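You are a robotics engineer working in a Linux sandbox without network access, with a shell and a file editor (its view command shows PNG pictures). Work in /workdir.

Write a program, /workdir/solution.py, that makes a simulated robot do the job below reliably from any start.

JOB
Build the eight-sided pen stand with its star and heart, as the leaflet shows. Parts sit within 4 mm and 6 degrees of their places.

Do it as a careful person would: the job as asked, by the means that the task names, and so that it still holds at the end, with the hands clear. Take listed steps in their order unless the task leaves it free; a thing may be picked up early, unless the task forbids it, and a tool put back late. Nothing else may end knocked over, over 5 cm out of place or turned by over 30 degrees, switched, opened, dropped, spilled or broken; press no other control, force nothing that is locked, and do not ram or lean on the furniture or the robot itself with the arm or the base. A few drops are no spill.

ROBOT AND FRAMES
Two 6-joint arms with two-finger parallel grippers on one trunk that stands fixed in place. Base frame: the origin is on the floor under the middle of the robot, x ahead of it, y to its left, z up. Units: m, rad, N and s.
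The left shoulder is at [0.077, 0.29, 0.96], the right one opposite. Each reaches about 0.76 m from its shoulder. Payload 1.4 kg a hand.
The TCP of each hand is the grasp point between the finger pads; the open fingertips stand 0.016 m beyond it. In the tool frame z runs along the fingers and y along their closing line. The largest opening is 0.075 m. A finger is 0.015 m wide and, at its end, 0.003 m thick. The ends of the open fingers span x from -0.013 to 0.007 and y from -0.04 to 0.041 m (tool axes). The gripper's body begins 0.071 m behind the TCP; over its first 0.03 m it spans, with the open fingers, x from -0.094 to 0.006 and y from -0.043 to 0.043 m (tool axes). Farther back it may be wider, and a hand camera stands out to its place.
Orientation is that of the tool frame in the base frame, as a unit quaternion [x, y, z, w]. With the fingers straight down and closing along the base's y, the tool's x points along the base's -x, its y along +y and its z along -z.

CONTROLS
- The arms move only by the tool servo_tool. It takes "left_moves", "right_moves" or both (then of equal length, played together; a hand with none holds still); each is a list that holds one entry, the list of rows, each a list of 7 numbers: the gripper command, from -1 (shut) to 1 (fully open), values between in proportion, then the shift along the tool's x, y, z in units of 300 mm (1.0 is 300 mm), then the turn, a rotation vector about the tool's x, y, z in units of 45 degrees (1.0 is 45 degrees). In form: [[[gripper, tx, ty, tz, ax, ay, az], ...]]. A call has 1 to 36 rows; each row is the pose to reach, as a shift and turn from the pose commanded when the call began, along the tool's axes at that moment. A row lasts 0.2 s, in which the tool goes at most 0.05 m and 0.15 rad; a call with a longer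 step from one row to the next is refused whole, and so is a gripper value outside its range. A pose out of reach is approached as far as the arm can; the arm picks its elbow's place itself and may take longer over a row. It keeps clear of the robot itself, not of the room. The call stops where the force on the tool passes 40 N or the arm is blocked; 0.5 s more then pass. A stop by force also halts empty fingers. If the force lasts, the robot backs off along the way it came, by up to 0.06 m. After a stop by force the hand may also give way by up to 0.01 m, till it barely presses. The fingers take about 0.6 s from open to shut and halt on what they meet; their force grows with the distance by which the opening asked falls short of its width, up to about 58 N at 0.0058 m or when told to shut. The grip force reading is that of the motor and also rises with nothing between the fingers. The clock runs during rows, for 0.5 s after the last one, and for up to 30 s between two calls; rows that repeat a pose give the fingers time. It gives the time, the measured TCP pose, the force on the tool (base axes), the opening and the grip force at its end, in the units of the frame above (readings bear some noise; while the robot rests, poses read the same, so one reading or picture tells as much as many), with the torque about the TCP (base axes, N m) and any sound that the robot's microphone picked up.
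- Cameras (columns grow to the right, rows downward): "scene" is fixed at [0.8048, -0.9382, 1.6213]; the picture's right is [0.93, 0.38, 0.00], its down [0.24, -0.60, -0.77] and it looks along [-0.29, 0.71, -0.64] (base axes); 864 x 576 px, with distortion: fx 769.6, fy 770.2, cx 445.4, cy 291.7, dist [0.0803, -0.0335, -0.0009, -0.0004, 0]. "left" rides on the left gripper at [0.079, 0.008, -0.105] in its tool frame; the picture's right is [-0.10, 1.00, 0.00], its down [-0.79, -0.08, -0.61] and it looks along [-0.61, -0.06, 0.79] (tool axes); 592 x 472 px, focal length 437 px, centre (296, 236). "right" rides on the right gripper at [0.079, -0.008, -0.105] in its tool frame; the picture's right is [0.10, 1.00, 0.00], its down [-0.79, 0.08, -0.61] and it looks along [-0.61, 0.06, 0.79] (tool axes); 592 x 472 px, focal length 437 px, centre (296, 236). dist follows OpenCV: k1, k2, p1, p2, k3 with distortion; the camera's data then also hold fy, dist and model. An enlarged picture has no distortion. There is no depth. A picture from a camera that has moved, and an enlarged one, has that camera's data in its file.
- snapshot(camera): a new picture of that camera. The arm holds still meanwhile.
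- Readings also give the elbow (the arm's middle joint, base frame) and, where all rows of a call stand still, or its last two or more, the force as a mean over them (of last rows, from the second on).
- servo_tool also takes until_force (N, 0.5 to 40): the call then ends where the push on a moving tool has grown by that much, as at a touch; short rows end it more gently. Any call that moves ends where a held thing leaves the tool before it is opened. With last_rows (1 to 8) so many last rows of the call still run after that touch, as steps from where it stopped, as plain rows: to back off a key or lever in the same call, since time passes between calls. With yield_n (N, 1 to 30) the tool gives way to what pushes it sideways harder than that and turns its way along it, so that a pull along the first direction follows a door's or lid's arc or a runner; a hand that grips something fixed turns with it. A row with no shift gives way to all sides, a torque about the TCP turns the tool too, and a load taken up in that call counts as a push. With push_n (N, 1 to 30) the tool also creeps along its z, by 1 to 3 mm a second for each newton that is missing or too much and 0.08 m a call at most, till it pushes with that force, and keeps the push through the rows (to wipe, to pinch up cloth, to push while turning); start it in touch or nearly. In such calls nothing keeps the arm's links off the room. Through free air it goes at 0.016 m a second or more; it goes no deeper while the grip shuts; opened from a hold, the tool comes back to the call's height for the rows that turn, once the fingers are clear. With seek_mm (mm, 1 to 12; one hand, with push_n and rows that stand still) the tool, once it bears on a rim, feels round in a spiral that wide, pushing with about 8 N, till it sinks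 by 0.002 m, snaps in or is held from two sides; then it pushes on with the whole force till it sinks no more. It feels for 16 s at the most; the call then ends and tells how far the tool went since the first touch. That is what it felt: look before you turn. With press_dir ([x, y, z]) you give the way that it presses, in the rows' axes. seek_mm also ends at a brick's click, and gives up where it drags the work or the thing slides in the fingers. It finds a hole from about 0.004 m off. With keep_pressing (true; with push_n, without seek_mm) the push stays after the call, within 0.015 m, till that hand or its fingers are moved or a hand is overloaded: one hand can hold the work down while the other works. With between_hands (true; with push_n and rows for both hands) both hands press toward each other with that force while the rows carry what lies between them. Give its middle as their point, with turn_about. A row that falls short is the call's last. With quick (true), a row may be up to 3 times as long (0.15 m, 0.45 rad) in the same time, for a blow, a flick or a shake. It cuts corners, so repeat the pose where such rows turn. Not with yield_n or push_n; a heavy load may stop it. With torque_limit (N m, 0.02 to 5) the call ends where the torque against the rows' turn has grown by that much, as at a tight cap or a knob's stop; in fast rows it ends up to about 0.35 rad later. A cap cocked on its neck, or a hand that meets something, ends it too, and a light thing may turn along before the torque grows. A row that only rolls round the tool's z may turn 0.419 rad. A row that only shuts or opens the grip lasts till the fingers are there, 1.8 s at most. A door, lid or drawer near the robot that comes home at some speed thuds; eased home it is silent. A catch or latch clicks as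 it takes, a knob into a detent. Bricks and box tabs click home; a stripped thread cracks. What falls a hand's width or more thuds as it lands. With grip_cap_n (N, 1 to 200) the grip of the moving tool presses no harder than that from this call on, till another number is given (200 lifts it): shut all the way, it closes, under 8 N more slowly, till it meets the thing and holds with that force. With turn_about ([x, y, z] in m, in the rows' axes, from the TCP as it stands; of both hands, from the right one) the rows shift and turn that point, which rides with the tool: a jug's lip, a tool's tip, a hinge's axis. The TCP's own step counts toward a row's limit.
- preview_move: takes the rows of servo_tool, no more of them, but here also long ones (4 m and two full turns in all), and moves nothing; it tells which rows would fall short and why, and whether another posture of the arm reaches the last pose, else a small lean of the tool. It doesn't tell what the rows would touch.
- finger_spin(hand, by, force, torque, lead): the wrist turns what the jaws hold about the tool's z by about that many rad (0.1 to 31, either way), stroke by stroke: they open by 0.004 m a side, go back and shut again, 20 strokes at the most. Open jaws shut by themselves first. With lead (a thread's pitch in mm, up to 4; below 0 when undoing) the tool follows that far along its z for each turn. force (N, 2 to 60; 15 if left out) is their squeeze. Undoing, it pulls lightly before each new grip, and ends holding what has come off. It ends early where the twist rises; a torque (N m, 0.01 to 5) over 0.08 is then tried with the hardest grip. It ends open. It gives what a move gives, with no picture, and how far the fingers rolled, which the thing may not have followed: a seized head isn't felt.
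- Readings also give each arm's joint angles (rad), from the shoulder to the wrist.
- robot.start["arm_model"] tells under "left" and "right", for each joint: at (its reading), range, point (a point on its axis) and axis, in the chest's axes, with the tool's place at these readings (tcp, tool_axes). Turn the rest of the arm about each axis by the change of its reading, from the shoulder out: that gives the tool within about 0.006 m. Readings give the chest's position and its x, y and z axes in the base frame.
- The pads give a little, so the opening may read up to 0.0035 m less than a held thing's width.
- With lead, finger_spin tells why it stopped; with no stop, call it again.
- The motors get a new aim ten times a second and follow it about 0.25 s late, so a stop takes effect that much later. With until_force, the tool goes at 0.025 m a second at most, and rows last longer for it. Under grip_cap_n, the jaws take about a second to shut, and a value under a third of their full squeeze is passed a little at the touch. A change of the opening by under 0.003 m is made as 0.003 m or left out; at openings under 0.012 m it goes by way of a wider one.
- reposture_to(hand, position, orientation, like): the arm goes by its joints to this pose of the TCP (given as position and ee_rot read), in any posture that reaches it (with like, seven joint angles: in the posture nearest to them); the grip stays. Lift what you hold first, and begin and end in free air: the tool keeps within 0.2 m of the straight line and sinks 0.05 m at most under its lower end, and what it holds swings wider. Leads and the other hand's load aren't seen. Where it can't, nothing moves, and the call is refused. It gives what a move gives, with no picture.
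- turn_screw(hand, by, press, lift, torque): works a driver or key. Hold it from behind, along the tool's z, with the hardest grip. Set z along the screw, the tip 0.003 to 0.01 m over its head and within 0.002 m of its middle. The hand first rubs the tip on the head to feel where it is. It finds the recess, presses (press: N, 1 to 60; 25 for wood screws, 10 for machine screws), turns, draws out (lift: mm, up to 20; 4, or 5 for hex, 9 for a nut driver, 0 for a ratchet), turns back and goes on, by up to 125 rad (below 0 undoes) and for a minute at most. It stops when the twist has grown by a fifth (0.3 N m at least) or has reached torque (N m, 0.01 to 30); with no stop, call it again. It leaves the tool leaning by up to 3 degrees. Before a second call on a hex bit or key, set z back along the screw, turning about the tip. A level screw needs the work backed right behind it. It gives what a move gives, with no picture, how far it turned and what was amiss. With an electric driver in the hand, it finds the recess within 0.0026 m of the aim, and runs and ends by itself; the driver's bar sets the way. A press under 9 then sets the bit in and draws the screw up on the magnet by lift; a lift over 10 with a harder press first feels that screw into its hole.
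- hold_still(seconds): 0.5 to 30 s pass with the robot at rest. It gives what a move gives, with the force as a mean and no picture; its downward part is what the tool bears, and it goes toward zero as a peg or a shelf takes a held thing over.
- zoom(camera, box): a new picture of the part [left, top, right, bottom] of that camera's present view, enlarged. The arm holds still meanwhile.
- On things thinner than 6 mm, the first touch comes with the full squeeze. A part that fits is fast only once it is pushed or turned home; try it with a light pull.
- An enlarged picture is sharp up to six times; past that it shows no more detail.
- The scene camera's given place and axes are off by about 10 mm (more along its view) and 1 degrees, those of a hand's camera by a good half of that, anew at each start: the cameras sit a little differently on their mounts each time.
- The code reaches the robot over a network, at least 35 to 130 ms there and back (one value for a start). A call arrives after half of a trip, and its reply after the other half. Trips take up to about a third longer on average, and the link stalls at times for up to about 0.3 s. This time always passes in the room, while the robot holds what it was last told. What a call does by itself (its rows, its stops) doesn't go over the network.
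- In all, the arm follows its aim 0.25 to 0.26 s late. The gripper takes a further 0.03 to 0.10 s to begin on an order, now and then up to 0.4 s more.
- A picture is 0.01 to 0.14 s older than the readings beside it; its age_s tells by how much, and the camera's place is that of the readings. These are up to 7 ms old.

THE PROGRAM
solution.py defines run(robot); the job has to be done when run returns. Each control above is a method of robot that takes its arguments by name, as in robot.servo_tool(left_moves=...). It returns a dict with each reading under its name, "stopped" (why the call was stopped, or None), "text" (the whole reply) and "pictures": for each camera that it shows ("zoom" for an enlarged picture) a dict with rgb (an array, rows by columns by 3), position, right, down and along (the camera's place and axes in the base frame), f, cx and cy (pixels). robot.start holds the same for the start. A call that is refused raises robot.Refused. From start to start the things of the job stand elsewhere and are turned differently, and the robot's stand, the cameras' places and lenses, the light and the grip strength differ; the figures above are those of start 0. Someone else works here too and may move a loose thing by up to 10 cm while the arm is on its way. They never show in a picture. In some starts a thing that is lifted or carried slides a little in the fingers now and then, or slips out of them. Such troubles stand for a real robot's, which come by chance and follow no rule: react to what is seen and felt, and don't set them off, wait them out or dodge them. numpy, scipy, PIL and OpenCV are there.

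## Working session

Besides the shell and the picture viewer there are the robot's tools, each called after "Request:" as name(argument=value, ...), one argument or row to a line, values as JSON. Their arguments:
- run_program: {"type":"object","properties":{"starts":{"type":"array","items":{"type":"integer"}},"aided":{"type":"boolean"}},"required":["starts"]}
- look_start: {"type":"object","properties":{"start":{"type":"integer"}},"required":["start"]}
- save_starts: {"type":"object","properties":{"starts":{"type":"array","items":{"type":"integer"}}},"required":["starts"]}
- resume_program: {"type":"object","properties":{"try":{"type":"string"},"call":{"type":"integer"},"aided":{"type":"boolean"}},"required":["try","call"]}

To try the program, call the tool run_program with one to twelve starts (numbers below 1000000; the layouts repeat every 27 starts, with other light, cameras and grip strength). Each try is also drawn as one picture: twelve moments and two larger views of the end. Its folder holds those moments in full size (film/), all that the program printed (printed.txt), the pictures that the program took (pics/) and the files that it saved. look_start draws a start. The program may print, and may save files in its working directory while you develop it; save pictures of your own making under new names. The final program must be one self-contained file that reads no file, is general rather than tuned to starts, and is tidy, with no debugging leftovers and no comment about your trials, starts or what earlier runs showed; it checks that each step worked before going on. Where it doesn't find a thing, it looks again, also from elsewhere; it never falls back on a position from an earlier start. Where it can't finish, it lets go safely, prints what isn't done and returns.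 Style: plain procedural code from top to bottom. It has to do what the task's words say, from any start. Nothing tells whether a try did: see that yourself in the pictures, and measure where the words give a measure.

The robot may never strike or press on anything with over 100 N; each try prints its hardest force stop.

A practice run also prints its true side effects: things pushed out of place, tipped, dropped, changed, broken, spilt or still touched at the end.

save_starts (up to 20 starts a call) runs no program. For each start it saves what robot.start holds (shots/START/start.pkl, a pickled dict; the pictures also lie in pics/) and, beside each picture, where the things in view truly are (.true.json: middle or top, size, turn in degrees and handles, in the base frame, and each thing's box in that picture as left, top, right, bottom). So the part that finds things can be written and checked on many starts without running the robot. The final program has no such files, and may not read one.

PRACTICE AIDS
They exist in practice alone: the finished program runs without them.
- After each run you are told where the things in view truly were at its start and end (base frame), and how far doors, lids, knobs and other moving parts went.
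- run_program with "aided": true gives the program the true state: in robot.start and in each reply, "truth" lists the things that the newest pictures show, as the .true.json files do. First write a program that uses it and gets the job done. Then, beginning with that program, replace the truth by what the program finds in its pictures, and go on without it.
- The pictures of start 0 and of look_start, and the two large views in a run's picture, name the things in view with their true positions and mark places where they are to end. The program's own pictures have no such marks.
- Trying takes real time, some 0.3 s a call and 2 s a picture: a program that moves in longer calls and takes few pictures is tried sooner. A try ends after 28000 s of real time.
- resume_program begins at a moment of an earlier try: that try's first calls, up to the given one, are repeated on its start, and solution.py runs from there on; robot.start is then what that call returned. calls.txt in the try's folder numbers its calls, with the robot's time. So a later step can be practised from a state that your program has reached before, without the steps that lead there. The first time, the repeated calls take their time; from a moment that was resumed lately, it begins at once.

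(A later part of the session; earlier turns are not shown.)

View /workdir/runs/002_start0/film.png

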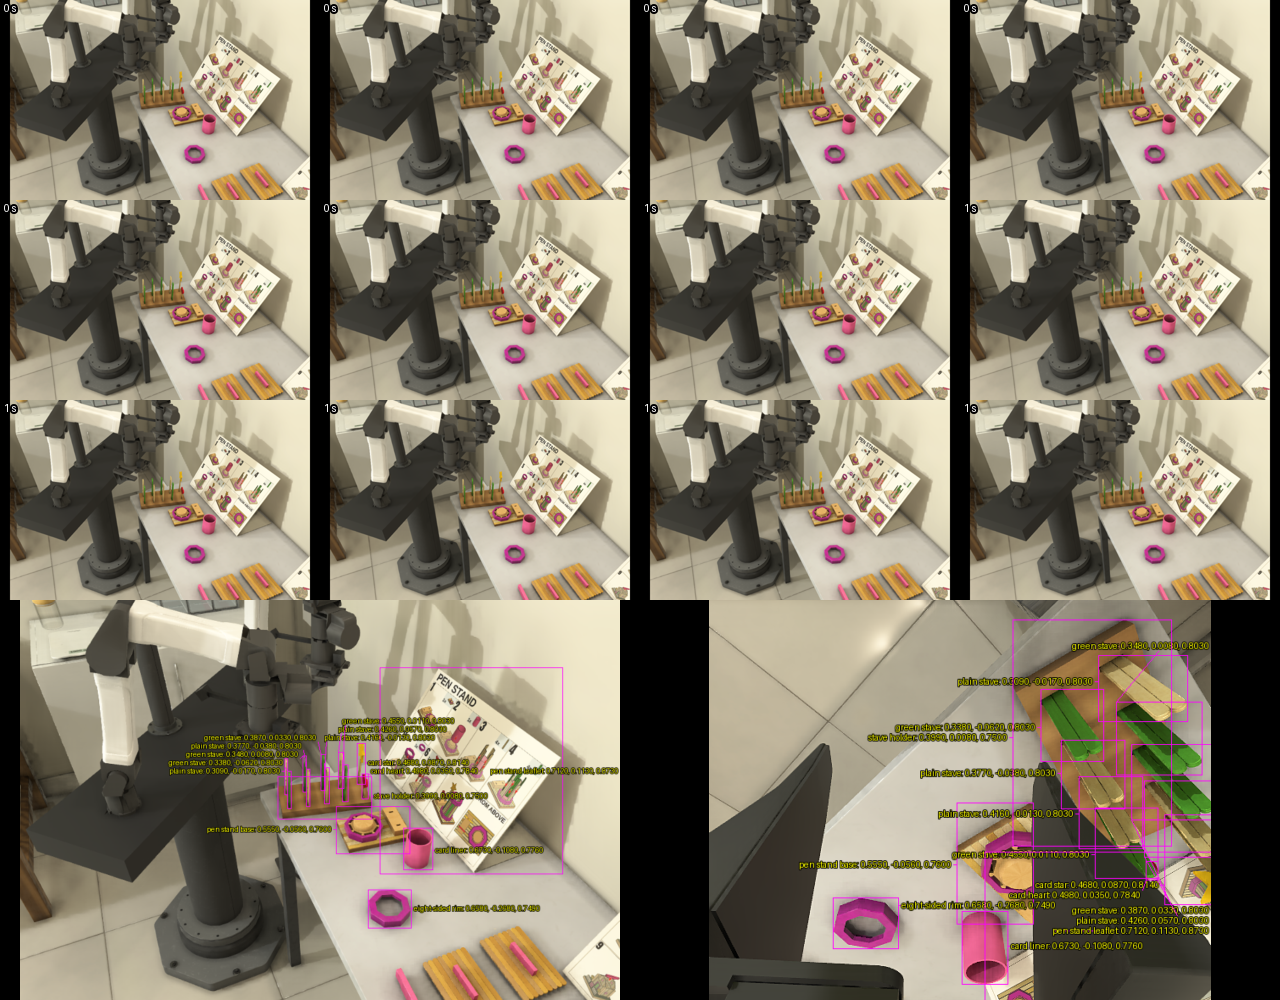

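View /workdir/runs/002_start0/pics/002_zoom.png

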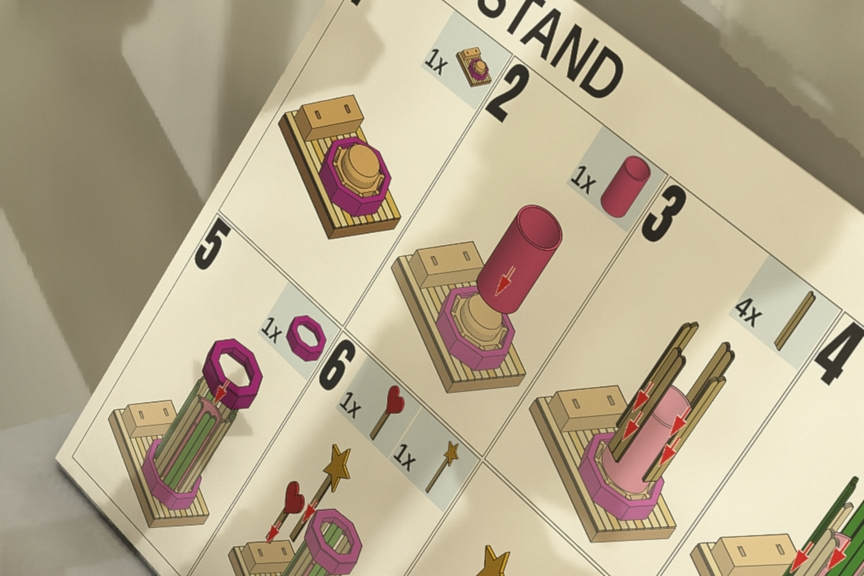

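View /workdir/runs/002_start0/pics/003_zoom.png

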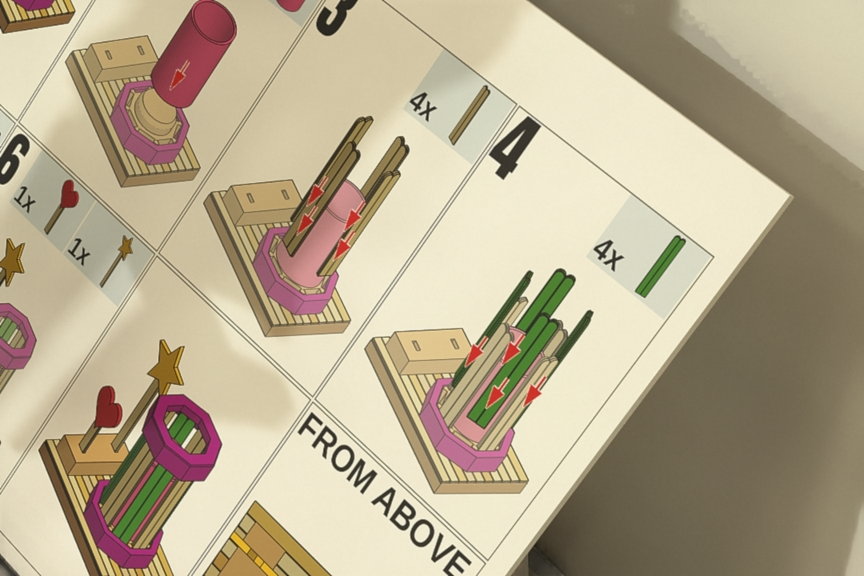

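View /workdir/runs/002_start0/pics/004_zoom.png

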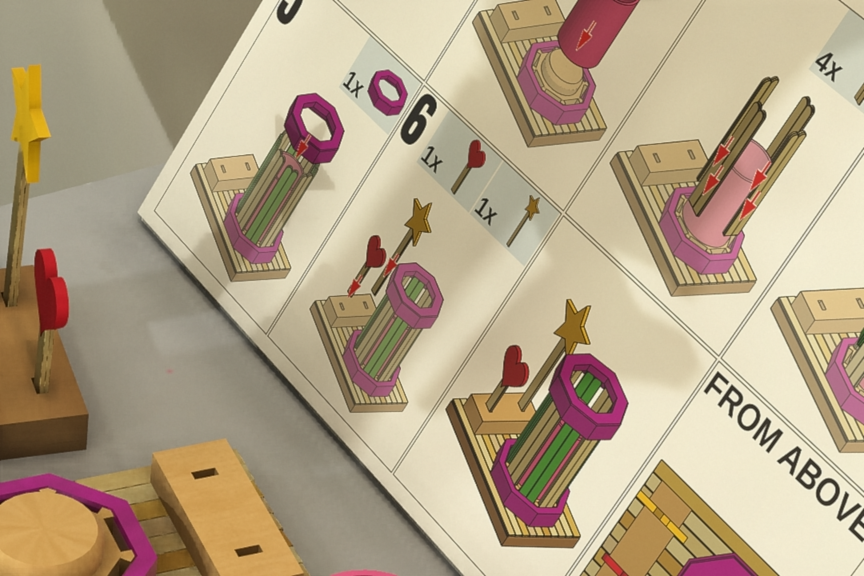

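View /workdir/runs/002_start0/pics/005_zoom.png

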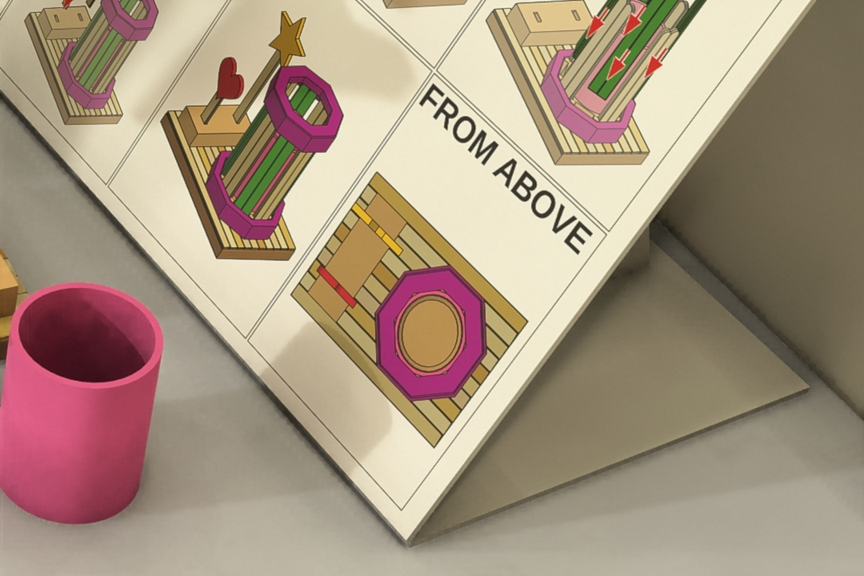

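View /workdir/runs/002_start0/pics/006_zoom.png

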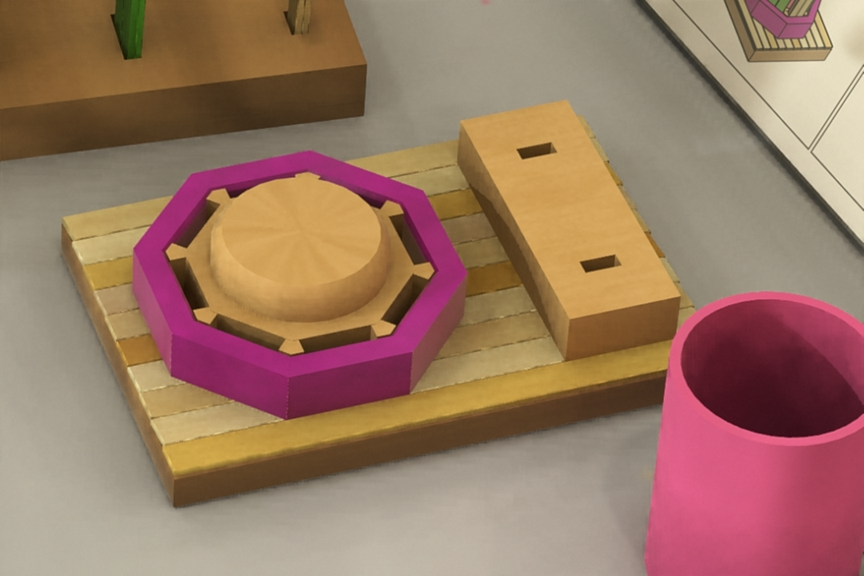

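View /workdir/runs/002_start0/pics/007_zoom.png

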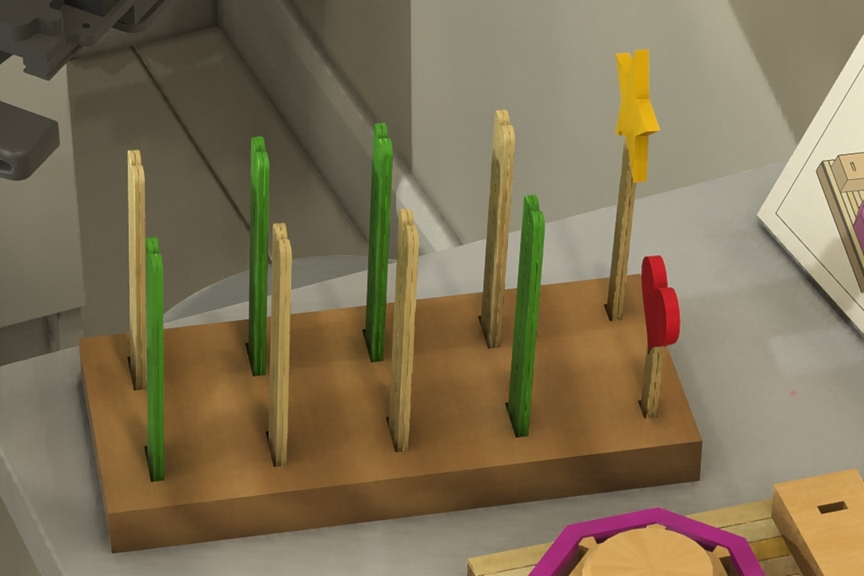

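View /workdir/runs/002_start0/pics/008_zoom.png

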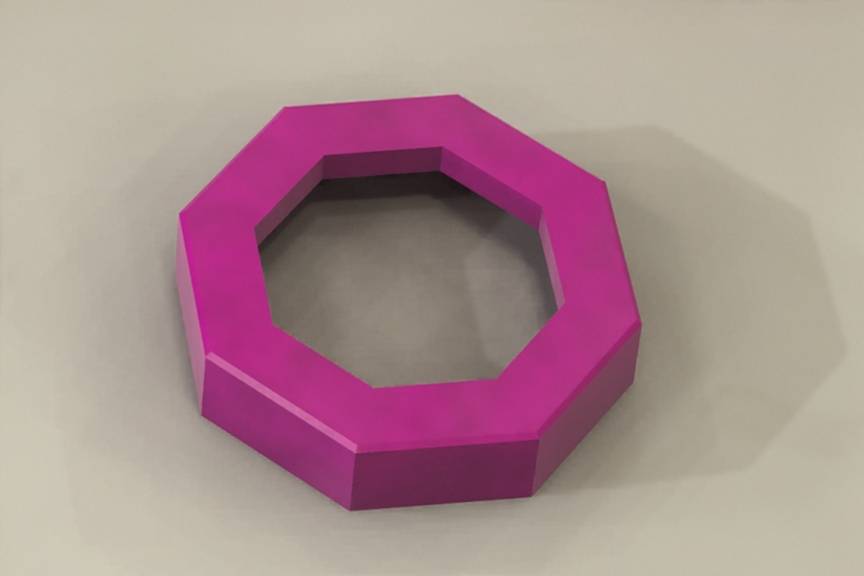

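```bash
cd /workdir; python3 - <<'E'
import json,pickle,numpy as np
for i in range(20):
    t=json.load(open(f'shots/{i}/pics/000_scene.true.json'))['things']
    d=pickle.load(open(f'shots/{i}/start.pkl','rb'))
    print('---',i, 'cam',d['pictures']['scene']['position'],d['pictures']['scene']['f'], 'chest',d['chest position'], d['right_position'], d['left_position'])
    for x in t:
        if 'stave' in x['name'] and 'holder' not in x['name']: continue
        print('   ',x['name'],x['centre'],x['size'],x['yaw'],x['tilt'],x['foot_top_z'])
    h=[x for x in t if x['name']=='stave holder'][0]
    a=np.radians(h['yaw']); R=np.array([[np.cos(a),np.sin(a)],[-np.sin(a),np.cos(a)]])
    print('    ',[(x['name'][0:1]+x['name'][5:6],tuple(np.round(R@(np.array(x['centre'][:2])-h['centre'][:2])*1000).astype(int).tolist()),x['tilt']) for x in t if ('stave' in x['name'] and 'holder' not in x['name']) or x['name'] in('card star','card heart')])
E
```

```text
--- 0 cam [ 0.8048 -0.9382  1.6213] 769.6 chest [-0.0, -0.0, 0.9598] [0.2969, -0.1545, 0.9722] [0.3053, 0.1334, 0.9722]
    pen stand base [0.555, -0.056, 0.76] [0.156, 0.104, 0.041] -142.0 0 [0.74, 0.781]
    card liner [0.673, -0.108, 0.776] [0.056, 0.056, 0.072] -8.0 0 [0.74, 0.812]
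    eight-sided rim [0.658, -0.268, 0.749] [0.08, 0.08, 0.018] 27.0 0 [0.74, 0.758]
    card star [0.468, 0.087, 0.814] [0.051, 0.005, 0.137] -58.0 3 [0.746, 0.883]
    card heart [0.498, 0.035, 0.784] [0.039, 0.005, 0.077] -58.0 3 [0.746, 0.823]
    stave holder [0.399, 0.008, 0.75] [0.104, 0.224, 0.02] -58.0 0 [0.74, 0.76]
    pen stand leaflet [0.712, 0.113, 0.873] [0.42, 0.193, 0.265] -43.0 0 [0.74, 1.005]
     [('cs', (-30, 100), 3), ('ch', (30, 98), 3), ('p ', (-26, -90), 3), ('g ', (-27, -43), 3), ('p ', (27, -43), 3), ('g ', (27, -89), 3), ('p ', (27, 3), 3), ('g ', (-28, 3), 3), ('p ', (-27, 49), 3), ('g ', (27, 49), 3)]
--- 1 cam [ 0.5718 -0.6169  1.483 ] 549.3 chest [-0.0002, -0.0001, 0.9599] [0.2693, -0.0709, 1.0161] [0.3483, 0.1923, 0.9719]
    pen stand base [0.602, 0.042, 0.76] [0.156, 0.104, 0.041] 148.0 0 [0.74, 0.781]
    card liner [0.475, -0.044, 0.776] [0.056, 0.056, 0.072] 60.0 0 [0.74, 0.812]
    eight-sided rim [0.642, -0.255, 0.749] [0.08, 0.08, 0.018] 18.0 0 [0.74, 0.758]
    card star [0.462, 0.165, 0.814] [0.051, 0.005, 0.137] -45.0 3 [0.746, 0.883]
    card heart [0.503, 0.121, 0.784] [0.039, 0.005, 0.077] -45.0 3 [0.746, 0.823]
    stave holder [0.412, 0.073, 0.75] [0.104, 0.224, 0.02] -45.0 0 [0.74, 0.76]
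    pen stand leaflet [0.711, 0.202, 0.873] [0.42, 0.193, 0.265] -45.0 0 [0.74, 1.005]
     [('cs', (-30, 100), 3), ('ch', (30, 98), 3), ('p ', (-27, -89), 3), ('g ', (-27, -42), 3), ('p ', (27, -42), 3), ('g ', (27, -89), 3), ('p ', (27, 3), 3), ('g ', (-27, 3), 3), ('p ', (-27, 49), 3), ('g ', (27, 49), 3)]
--- 2 cam [ 0.6138 -0.678   1.4703] 635.5 chest [-0.0001, -0.0, 0.9601] [0.2823, -0.4295, 0.9695] [0.2737, 0.1976, 1.0292]
    pen stand base [0.595, -0.016, 0.76] [0.156, 0.104, 0.041] 151.0 0 [0.74, 0.781]
    card liner [0.517, -0.155, 0.776] [0.056, 0.056, 0.072] 156.0 0 [0.74, 0.812]
    eight-sided rim [0.701, -0.173, 0.749] [0.08, 0.08, 0.018] -37.0 0 [0.74, 0.758]
    card star [0.447, 0.199, 0.814] [0.051, 0.005, 0.137] -34.0 3 [0.746, 0.883]
    card heart [0.496, 0.164, 0.784] [0.039, 0.005, 0.077] -34.0 3 [0.746, 0.823]
    stave holder [0.416, 0.1, 0.75] [0.104, 0.224, 0.02] -34.0 0 [0.74, 0.76]
     [('cs', (-30, 99), 3), ('ch', (31, 98), 3), ('p ', (-27, -89), 3), ('g ', (-27, -44), 3), ('p ', (27, -44), 3), ('g ', (27, -90), 3), ('p ', (27, 3), 3), ('g ', (-27, 2), 3), ('p ', (-27, 48), 3), ('g ', (27, 49), 3)]
--- 3 cam [ 0.7574 -0.8546  1.6475] 769.6 chest [0.0, -0.0, 0.9601] [0.2583, -0.0836, 1.002] [0.3484, 0.1903, 0.9721]
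    pen stand base [0.534, -0.014, 0.76] [0.156, 0.104, 0.041] 27.0 0 [0.74, 0.781]
    card liner [0.685, -0.081, 0.776] [0.056, 0.056, 0.072] 29.0 0 [0.74, 0.812]
    eight-sided rim [0.618, -0.198, 0.749] [0.08, 0.08, 0.018] 109.0 0 [0.74, 0.758]
    card star [0.459, 0.18, 0.814] [0.051, 0.005, 0.137] -44.0 3 [0.746, 0.883]
    card heart [0.501, 0.137, 0.784] [0.039, 0.005, 0.077] -44.0 3 [0.746, 0.823]
    stave holder [0.411, 0.088, 0.75] [0.104, 0.224, 0.02] -44.0 0 [0.74, 0.76]
    pen stand leaflet [0.739, 0.132, 0.873] [0.42, 0.193, 0.265] -49.0 0 [0.74, 1.005]
     [('cs', (-29, 100), 3), ('ch', (31, 98), 3), ('p ', (-26, -89), 3), ('g ', (-26, -43), 3), ('p ', (28, -43), 3), ('g ', (27, -89), 3), ('p ', (27, 2), 3), ('g ', (-27, 3), 3), ('p ', (-27, 49), 3), ('g ', (27, 48), 3)]
--- 4 cam [ 0.7626 -0.6482  1.4401] 608.8 chest [-0.0001, -0.0001, 0.96] [0.2628, -0.0819, 0.993] [0.2972, 0.1579, 0.972]
    pen stand base [0.642, -0.039, 0.76] [0.156, 0.104, 0.041] -132.0 0 [0.74, 0.781]
    card liner [0.778, -0.102, 0.776] [0.056, 0.056, 0.072] -32.0 0 [0.74, 0.812]
    eight-sided rim [0.672, -0.201, 0.749] [0.08, 0.08, 0.018] -4.0 0 [0.74, 0.758]
    card star [0.539, 0.214, 0.814] [0.051, 0.005, 0.137] -45.0 3 [0.746, 0.883]
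    card heart [0.58, 0.171, 0.784] [0.039, 0.005, 0.077] -45.0 3 [0.746, 0.823]
    stave holder [0.49, 0.122, 0.75] [0.104, 0.224, 0.02] -45.0 0 [0.74, 0.76]
     [('cs', (-30, 100), 3), ('ch', (29, 98), 3), ('p ', (-26, -90), 3), ('g ', (-27, -44), 3), ('p ', (28, -43), 3), ('g ', (28, -89), 3), ('p ', (27, 3), 3), ('g ', (-27, 3), 3), ('p ', (-28, 49), 3), ('g ', (26, 49), 3)]
--- 5 cam [ 0.6045 -0.7462  1.348 ] 740.9 chest [0.0001, 0.0, 0.9598] [0.311, -0.1193, 0.9722] [0.3035, 0.1397, 0.9728]
    pen stand base [0.626, -0.047, 0.76] [0.156, 0.104, 0.041] -36.0 0 [0.74, 0.781]
    card liner [0.659, -0.221, 0.776] [0.056, 0.056, 0.072] 112.0 0 [0.74, 0.812]
    eight-sided rim [0.532, -0.141, 0.749] [0.08, 0.08, 0.018] -144.0 0 [0.74, 0.758]
    card star [0.505, 0.106, 0.814] [0.051, 0.005, 0.137] -46.0 3 [0.746, 0.883]
    card heart [0.546, 0.062, 0.784] [0.039, 0.005, 0.077] -46.0 3 [0.746, 0.823]
    stave holder [0.455, 0.015, 0.75] [0.104, 0.224, 0.02] -46.0 0 [0.74, 0.76]
     [('cs', (-31, 99), 3), ('ch', (29, 98), 3), ('p ', (-27, -90), 3), ('g ', (-27, -44), 3), ('p ', (27, -43), 3), ('g ', (27, -89), 3), ('p ', (27, 3), 3), ('g ', (-28, 3), 3), ('p ', (-28, 49), 3), ('g ', (27, 49), 3)]
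--- 6 cam [ 0.603  -0.8043  1.3166] 696.8 chest [0.0001, 0.0, 0.9601] [0.2998, -0.1466, 0.9721] [0.306, 0.1432, 0.9719]
    pen stand base [0.562, -0.216, 0.76] [0.156, 0.104, 0.041] 131.0 0 [0.74, 0.781]
    card liner [0.61, -0.093, 0.776] [0.056, 0.056, 0.072] -158.0 0 [0.74, 0.812]
    eight-sided rim [0.743, -0.221, 0.749] [0.08, 0.08, 0.018] 50.0 0 [0.74, 0.758]
    card star [0.515, 0.139, 0.814] [0.051, 0.005, 0.137] -47.0 3 [0.746, 0.883]
    card heart [0.555, 0.094, 0.784] [0.039, 0.005, 0.077] -47.0 3 [0.746, 0.823]
    stave holder [0.463, 0.048, 0.75] [0.104, 0.224, 0.02] -47.0 0 [0.74, 0.76]
    pen stand leaflet [0.734, 0.111, 0.873] [0.42, 0.193, 0.265] -45.0 0 [0.74, 1.005]
     [('cs', (-31, 100), 3), ('ch', (29, 99), 3), ('p ', (-27, -89), 3), ('g ', (-27, -43), 3), ('p ', (27, -43), 3), ('g ', (28, -89), 3), ('p ', (27, 4), 3), ('g ', (-27, 3), 3), ('p ', (-27, 49), 3), ('g ', (27, 49), 3)]
--- 7 cam [ 0.625  -0.8213  1.7231] 769.6 chest [0.0, 0.0001, 0.96] [0.2704, -0.0505, 0.9723] [0.3326, 0.213, 0.9723]
    pen stand base [0.517, -0.011, 0.76] [0.156, 0.104, 0.041] -145.0 0 [0.74, 0.781]
    card liner [0.762, -0.132, 0.776] [0.056, 0.056, 0.072] 11.0 0 [0.74, 0.812]
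    eight-sided rim [0.626, -0.208, 0.749] [0.08, 0.08, 0.018] 92.0 0 [0.74, 0.758]
    card star [0.456, 0.212, 0.814] [0.051, 0.005, 0.137] -40.0 3 [0.746, 0.883]
    card heart [0.501, 0.173, 0.784] [0.039, 0.005, 0.077] -40.0 3 [0.746, 0.823]
    stave holder [0.415, 0.116, 0.75] [0.104, 0.224, 0.02] -40.0 0 [0.74, 0.76]
    pen stand leaflet [0.727, 0.164, 0.873] [0.42, 0.193, 0.265] -48.0 0 [0.74, 1.005]
     [('cs', (-30, 100), 3), ('ch', (29, 99), 3), ('p ', (-26, -89), 3), ('g ', (-26, -43), 3), ('p ', (27, -43), 3), ('g ', (28, -89), 3), ('p ', (27, 3), 3), ('g ', (-27, 3), 3), ('p ', (-28, 49), 3), ('g ', (26, 50), 3)]
--- 8 cam [ 0.7128 -0.9875  1.6355] 769.6 chest [0.0, -0.0001, 0.9602] [0.3096, -0.1385, 0.9757] [0.2996, 0.1544, 0.9952]
    pen stand base [0.579, -0.061, 0.76] [0.156, 0.104, 0.041] 48.0 0 [0.74, 0.781]
    card liner [0.737, -0.282, 0.776] [0.056, 0.056, 0.072] -29.0 0 [0.74, 0.812]
    eight-sided rim [0.697, -0.127, 0.749] [0.08, 0.08, 0.018] -52.0 0 [0.74, 0.758]
    card star [0.455, 0.109, 0.814] [0.051, 0.005, 0.137] -44.0 3 [0.746, 0.883]
    card heart [0.497, 0.067, 0.784] [0.039, 0.005, 0.077] -44.0 3 [0.746, 0.823]
    stave holder [0.408, 0.017, 0.75] [0.104, 0.224, 0.02] -44.0 0 [0.74, 0.76]
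     [('cs', (-30, 99), 3), ('ch', (29, 98), 3), ('p ', (-27, -90), 3), ('g ', (-27, -44), 3), ('p ', (27, -44), 3), ('g ', (27, -90), 3), ('p ', (27, 2), 3), ('g ', (-27, 2), 3), ('p ', (-27, 48), 3), ('g ', (27, 48), 3)]
--- 9 cam [ 0.6894 -0.4301  1.5631] 654.3 chest [0.0001, 0.0, 0.96] [0.3188, -0.1024, 0.9725] [0.2771, 0.1903, 1.0219]
    pen stand base [0.637, 0.027, 0.76] [0.156, 0.104, 0.041] 40.0 0 [0.74, 0.781]
    card liner [0.511, -0.076, 0.776] [0.056, 0.056, 0.072] 21.0 0 [0.74, 0.812]
    eight-sided rim [0.734, -0.084, 0.749] [0.08, 0.08, 0.018] 47.0 0 [0.74, 0.758]
    card star [0.525, 0.209, 0.814] [0.051, 0.005, 0.137] -37.0 3 [0.746, 0.883]
    card heart [0.571, 0.172, 0.784] [0.039, 0.005, 0.077] -37.0 3 [0.746, 0.823]
    stave holder [0.489, 0.111, 0.75] [0.104, 0.224, 0.02] -37.0 0 [0.74, 0.76]
     [('cs', (-30, 100), 3), ('ch', (29, 98), 3), ('p ', (-27, -89), 3), ('g ', (-28, -43), 3), ('p ', (26, -43), 3), ('g ', (27, -89), 3), ('p ', (27, 3), 3), ('g ', (-27, 3), 3), ('p ', (-28, 49), 3), ('g ', (27, 49), 3)]
--- 10 cam [ 0.4849 -0.6335  1.4142] 589.1 chest [0.0, -0.0, 0.96] [0.2697, -0.0328, 0.9728] [0.3586, 0.2344, 0.9715]
    pen stand base [0.603, 0.008, 0.76] [0.156, 0.104, 0.041] 174.0 0 [0.74, 0.781]
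    card liner [0.493, -0.129, 0.776] [0.056, 0.056, 0.072] -15.0 0 [0.74, 0.812]
    eight-sided rim [0.661, -0.198, 0.749] [0.08, 0.08, 0.018] 102.0 0 [0.74, 0.758]
    card star [0.515, 0.225, 0.814] [0.051, 0.005, 0.137] -45.0 3 [0.746, 0.883]
    card heart [0.556, 0.181, 0.784] [0.039, 0.005, 0.077] -45.0 3 [0.746, 0.823]
    stave holder [0.466, 0.133, 0.75] [0.104, 0.224, 0.02] -45.0 0 [0.74, 0.76]
    pen stand leaflet [0.734, 0.182, 0.873] [0.42, 0.193, 0.265] -45.0 0 [0.74, 1.005]
     [('cs', (-30, 100), 3), ('ch', (30, 98), 3), ('p ', (-27, -89), 3), ('g ', (-27, -44), 3), ('p ', (27, -44), 3), ('g ', (27, -89), 3), ('p ', (27, 3), 3), ('g ', (-27, 3), 3), ('p ', (-27, 48), 3), ('g ', (27, 48), 3)]
--- 11 cam [ 0.6678 -1.0507  1.6731] 769.6 chest [0.0001, 0.0001, 0.96] [0.2574, -0.4676, 1.0082] [0.3065, 0.1295, 0.9728]
    pen stand base [0.605, -0.089, 0.76] [0.156, 0.104, 0.041] -48.0 0 [0.74, 0.781]
    card liner [0.557, -0.192, 0.776] [0.056, 0.056, 0.072] -28.0 0 [0.74, 0.812]
    eight-sided rim [0.685, -0.311, 0.749] [0.08, 0.08, 0.018] 63.0 0 [0.74, 0.758]
    card star [0.5, 0.095, 0.814] [0.051, 0.005, 0.137] -43.0 3 [0.746, 0.883]
    card heart [0.542, 0.053, 0.784] [0.039, 0.005, 0.077] -43.0 3 [0.746, 0.823]
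    stave holder [0.454, 0.001, 0.75] [0.104, 0.224, 0.02] -43.0 0 [0.74, 0.76]
     [('cs', (-30, 100), 3), ('ch', (29, 98), 3), ('p ', (-27, -90), 3), ('g ', (-27, -43), 3), ('p ', (27, -43), 3), ('g ', (27, -89), 3), ('p ', (26, 3), 3), ('g ', (-27, 3), 3), ('p ', (-27, 48), 3), ('g ', (26, 49), 3)]
--- 12 cam [ 0.5346 -0.6103  1.5684] 579.8 chest [-0.0002, -0.0, 0.96] [0.2981, -0.1508, 0.9721] [0.3059, 0.1339, 0.9721]
    pen stand base [0.467, -0.109, 0.76] [0.156, 0.104, 0.041] -135.0 0 [0.74, 0.781]
    card liner [0.583, -0.016, 0.776] [0.056, 0.056, 0.072] 145.0 0 [0.74, 0.812]
    eight-sided rim [0.723, -0.273, 0.749] [0.08, 0.08, 0.018] -109.0 0 [0.74, 0.758]
    card star [0.45, 0.111, 0.814] [0.051, 0.005, 0.137] -42.0 3 [0.746, 0.883]
    card heart [0.493, 0.069, 0.784] [0.039, 0.005, 0.077] -42.0 3 [0.746, 0.823]
    stave holder [0.405, 0.017, 0.75] [0.104, 0.224, 0.02] -42.0 0 [0.74, 0.76]
    pen stand leaflet [0.723, 0.098, 0.873] [0.42, 0.193, 0.265] -50.0 0 [0.74, 1.005]
     [('cs', (-29, 100), 3), ('ch', (31, 98), 3), ('p ', (-27, -90), 3), ('g ', (-27, -43), 3), ('p ', (27, -43), 3), ('g ', (27, -90), 3), ('p ', (27, 3), 3), ('g ', (-27, 3), 3), ('p ', (-26, 49), 3), ('g ', (27, 49), 3)]
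--- 13 cam [ 0.5451 -0.6023  1.5314] 588.7 chest [-0.0, 0.0001, 0.9602] [0.3115, -0.1198, 0.9722] [0.2922, 0.1616, 1.0224]
    pen stand base [0.579, -0.052, 0.76] [0.156, 0.104, 0.041] -151.0 0 [0.74, 0.781]
    card liner [0.43, -0.108, 0.776] [0.056, 0.056, 0.072] 67.0 0 [0.74, 0.812]
    eight-sided rim [0.675, -0.249, 0.749] [0.08, 0.08, 0.018] 118.0 0 [0.74, 0.758]
    card star [0.448, 0.126, 0.814] [0.051, 0.005, 0.137] -41.0 3 [0.746, 0.883]
    card heart [0.492, 0.085, 0.784] [0.039, 0.005, 0.077] -41.0 3 [0.746, 0.823]
    stave holder [0.405, 0.031, 0.75] [0.104, 0.224, 0.02] -41.0 0 [0.74, 0.76]
     [('cs', (-30, 100), 3), ('ch', (30, 98), 3), ('p ', (-27, -89), 3), ('g ', (-26, -43), 3), ('p ', (27, -43), 3), ('g ', (27, -89), 3), ('p ', (27, 2), 3), ('g ', (-27, 3), 3), ('p ', (-27, 49), 3), ('g ', (28, 49), 3)]
--- 14 cam [ 0.7462 -0.9727  1.629 ] 769.6 chest [0.0, 0.0001, 0.9602] [0.2689, -0.071, 1.0168] [0.3006, 0.1446, 1.0093]
    pen stand base [0.595, -0.086, 0.76] [0.156, 0.104, 0.041] 99.0 0 [0.74, 0.781]
    card liner [0.55, -0.28, 0.776] [0.056, 0.056, 0.072] 51.0 0 [0.74, 0.812]
    eight-sided rim [0.689, -0.273, 0.749] [0.08, 0.08, 0.018] 88.0 0 [0.74, 0.758]
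    card star [0.485, 0.162, 0.814] [0.051, 0.005, 0.137] -36.0 3 [0.746, 0.883]
    card heart [0.533, 0.125, 0.784] [0.039, 0.005, 0.077] -36.0 3 [0.746, 0.823]
    stave holder [0.451, 0.064, 0.75] [0.104, 0.224, 0.02] -36.0 0 [0.74, 0.76]
     [('cs', (-30, 99), 3), ('ch', (30, 98), 3), ('p ', (-28, -89), 3), ('g ', (-28, -43), 3), ('p ', (26, -43), 3), ('g ', (27, -89), 3), ('p ', (26, 3), 3), ('g ', (-27, 4), 3), ('p ', (-27, 49), 3), ('g ', (26, 49), 3)]
--- 15 cam [ 0.4979 -1.003   1.533 ] 769.6 chest [-0.0, 0.0001, 0.9602] [0.3039, -0.1352, 0.9716] [0.3385, 0.2022, 0.9724]
    pen stand base [0.694, -0.094, 0.76] [0.156, 0.104, 0.041] -36.0 0 [0.74, 0.781]
    card liner [0.67, -0.232, 0.776] [0.056, 0.056, 0.072] -125.0 0 [0.74, 0.812]
    eight-sided rim [0.549, -0.133, 0.749] [0.08, 0.08, 0.018] -31.0 0 [0.74, 0.758]
    card star [0.506, 0.165, 0.814] [0.051, 0.005, 0.137] -41.0 3 [0.746, 0.883]
    card heart [0.55, 0.124, 0.784] [0.039, 0.005, 0.077] -41.0 3 [0.746, 0.823]
    stave holder [0.464, 0.069, 0.75] [0.104, 0.224, 0.02] -41.0 0 [0.74, 0.76]
     [('cs', (-31, 100), 3), ('ch', (29, 98), 3), ('p ', (-26, -89), 3), ('g ', (-26, -43), 3), ('p ', (28, -42), 3), ('g ', (28, -88), 3), ('p ', (26, 3), 3), ('g ', (-27, 3), 3), ('p ', (-28, 49), 3), ('g ', (26, 49), 3)]
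--- 16 cam [ 0.7008 -0.4914  1.5677] 598.4 chest [0.0001, -0.0001, 0.9601] [0.2987, -0.1496, 0.972] [0.3501, 0.1892, 0.9728]
    pen stand base [0.568, -0.029, 0.76] [0.156, 0.104, 0.041] -41.0 0 [0.74, 0.781]
    card liner [0.512, -0.161, 0.776] [0.056, 0.056, 0.072] 66.0 0 [0.74, 0.812]
    eight-sided rim [0.628, -0.238, 0.749] [0.08, 0.08, 0.018] -119.0 0 [0.74, 0.758]
    card star [0.439, 0.107, 0.814] [0.051, 0.005, 0.137] -44.0 3 [0.746, 0.883]
    card heart [0.481, 0.064, 0.784] [0.039, 0.005, 0.077] -44.0 3 [0.746, 0.823]
    stave holder [0.392, 0.015, 0.75] [0.104, 0.224, 0.02] -44.0 0 [0.74, 0.76]
    pen stand leaflet [0.725, 0.109, 0.873] [0.42, 0.193, 0.265] -42.0 0 [0.74, 1.005]
     [('cs', (-30, 99), 3), ('ch', (30, 97), 3), ('p ', (-27, -90), 3), ('g ', (-27, -44), 3), ('p ', (27, -44), 3), ('g ', (27, -90), 3), ('p ', (27, 2), 3), ('g ', (-27, 2), 3), ('p ', (-27, 48), 3), ('g ', (27, 48), 3)]
--- 17 cam [ 0.8157 -0.6264  1.2957] 617.0 chest [-0.0, 0.0001, 0.9599] [0.3193, -0.0944, 0.9724] [0.297, 0.1517, 0.9724]
    pen stand base [0.561, -0.011, 0.76] [0.156, 0.104, 0.041] 67.0 0 [0.74, 0.781]
    card liner [0.443, -0.098, 0.776] [0.056, 0.056, 0.072] -69.0 0 [0.74, 0.812]
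    eight-sided rim [0.588, -0.196, 0.749] [0.08, 0.08, 0.018] -14.0 0 [0.74, 0.758]
    card star [0.444, 0.18, 0.814] [0.051, 0.005, 0.137] -38.0 3 [0.746, 0.883]
    card heart [0.49, 0.142, 0.784] [0.039, 0.005, 0.077] -38.0 3 [0.746, 0.823]
    stave holder [0.406, 0.083, 0.75] [0.104, 0.224, 0.02] -38.0 0 [0.74, 0.76]
    pen stand leaflet [0.712, 0.154, 0.873] [0.42, 0.193, 0.265] -42.0 0 [0.74, 1.005]
     [('cs', (-30, 100), 3), ('ch', (30, 98), 3), ('p ', (-27, -89), 3), ('g ', (-27, -43), 3), ('p ', (27, -42), 3), ('g ', (28, -89), 3), ('p ', (27, 3), 3), ('g ', (-27, 3), 3), ('p ', (-27, 49), 3), ('g ', (27, 49), 3)]
--- 18 cam [ 0.7014 -0.7664  1.3916] 640.9 chest [0.0, 0.0, 0.96] [0.2721, -0.4457, 0.9678] [0.3, 0.1431, 0.9719]
    pen stand base [0.607, -0.02, 0.76] [0.156, 0.104, 0.041] 51.0 0 [0.74, 0.781]
    card liner [0.752, -0.18, 0.776] [0.056, 0.056, 0.072] 110.0 0 [0.74, 0.812]
    eight-sided rim [0.618, -0.264, 0.749] [0.08, 0.08, 0.018] 154.0 0 [0.74, 0.758]
    card star [0.49, 0.146, 0.814] [0.051, 0.005, 0.137] -36.0 3 [0.746, 0.883]
    card heart [0.537, 0.11, 0.784] [0.039, 0.005, 0.077] -36.0 3 [0.746, 0.823]
    stave holder [0.456, 0.048, 0.75] [0.104, 0.224, 0.02] -36.0 0 [0.74, 0.76]
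     [('cs', (-30, 99), 3), ('ch', (29, 98), 3), ('p ', (-26, -90), 3), ('g ', (-26, -44), 3), ('p ', (28, -43), 3), ('g ', (27, -89), 3), ('p ', (27, 4), 3), ('g ', (-27, 3), 3), ('p ', (-27, 49), 3), ('g ', (26, 49), 3)]
--- 19 cam [ 0.7383 -0.5622  1.5021] 528.7 chest [-0.0001, 0.0, 0.9601] [0.3194, -0.0963, 0.9724] [0.3011, 0.1444, 1.0025]
    pen stand base [0.492, -0.098, 0.76] [0.156, 0.104, 0.041] 46.0 0 [0.74, 0.781]
    card liner [0.673, -0.318, 0.776] [0.056, 0.056, 0.072] -142.0 0 [0.74, 0.812]
    eight-sided rim [0.555, -0.214, 0.749] [0.08, 0.08, 0.018] 75.0 0 [0.74, 0.758]
    card star [0.448, 0.136, 0.814] [0.051, 0.005, 0.137] -42.0 3 [0.746, 0.883]
    card heart [0.491, 0.095, 0.784] [0.039, 0.005, 0.077] -42.0 3 [0.746, 0.823]
    stave holder [0.403, 0.042, 0.75] [0.104, 0.224, 0.02] -42.0 0 [0.74, 0.76]
     [('cs', (-29, 100), 3), ('ch', (30, 98), 3), ('p ', (-26, -89), 3), ('g ', (-27, -43), 3), ('p ', (28, -43), 3), ('g ', (28, -89), 3), ('p ', (27, 3), 3), ('g ', (-27, 3), 3), ('p ', (-26, 49), 3), ('g ', (27, 49), 3)]
```

```bash
cd /workdir; cat > tmp/rect.py <<'E'
import json,numpy as np,cv2
def load(n):
    im=cv2.imread(f'runs/002_start0/pics/{n:03d}_zoom.png'); j=json.load(open(f'runs/002_start0/pics/{n:03d}_zoom.json')); return im,j
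def norm(j,u,v): return [(u-j['cx'])/j['f'],(v-j['cy'])/j['f']]
im1,j1=load(1)
_,j2=load(2);_,j3=load(3);_,j4=load(4);_,j5=load(5)
cv2.imwrite('tmp/a.png',im1)
# corners: TR (zoom3), BL (zoom4), BR (zoom5), TL (zoom1)
print(j1)
E
python3 tmp/rect.py
```

```text
{'position': [0.8048, -0.9382, 1.6213], 'right': [0.9259, 0.3777, 0.0], 'down': [0.2429, -0.5956, -0.7657], 'along': [-0.2892, 0.709, -0.6432], 'f': 1438.2, 'cx': 54.4, 'cy': 374.1, 'age_s': 0.121}
```

View /workdir/runs/002_start0/pics/001_zoom.png

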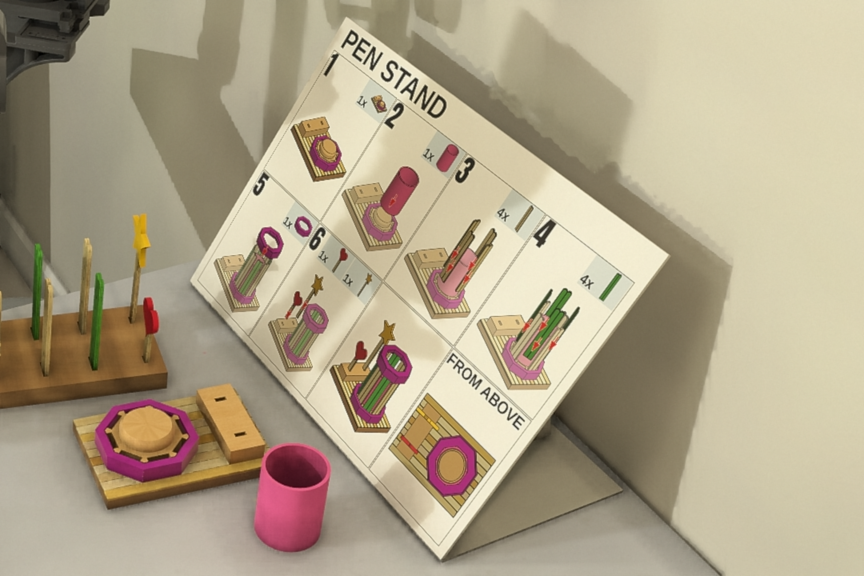

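```bash
cd /workdir; cat >> tmp/rect.py <<'E'
src=np.float32([norm(j1,346,17),norm(j1,669,256),norm(j1,443,560),norm(j1,190,283)])
Wd,Hd=2000,1450
dst=np.float32([[0,0],[Wd,0],[Wd,Hd],[0,Hd]])
H=cv2.getPerspectiveTransform(src,dst)
out=np.zeros((Hd,Wd,3),np.uint8)
for n in (1,2,3,4,5):
    im,j=load(n)
    K=np.array([[j['f'],0,j['cx']],[0,j['f'],j['cy']],[0,0,1]])
    M=H@np.linalg.inv(K)
    w=cv2.warpPerspective(im,M,(Wd,Hd),flags=cv2.INTER_CUBIC)
    m=cv2.warpPerspective(np.ones(im.shape[:2],np.uint8),M,(Wd,Hd),flags=cv2.INTER_NEAREST)
    m=cv2.erode(m,np.ones((9,9)))
    out[m>0]=w[m>0]
cv2.imwrite('tmp/leaflet.png',out)
E
python3 tmp/rect.py
```

```text
{'position': [0.8048, -0.9382, 1.6213], 'right': [0.9259, 0.3777, 0.0], 'down': [0.2429, -0.5956, -0.7657], 'along': [-0.2892, 0.709, -0.6432], 'f': 1438.2, 'cx': 54.4, 'cy': 374.1, 'age_s': 0.121}
```

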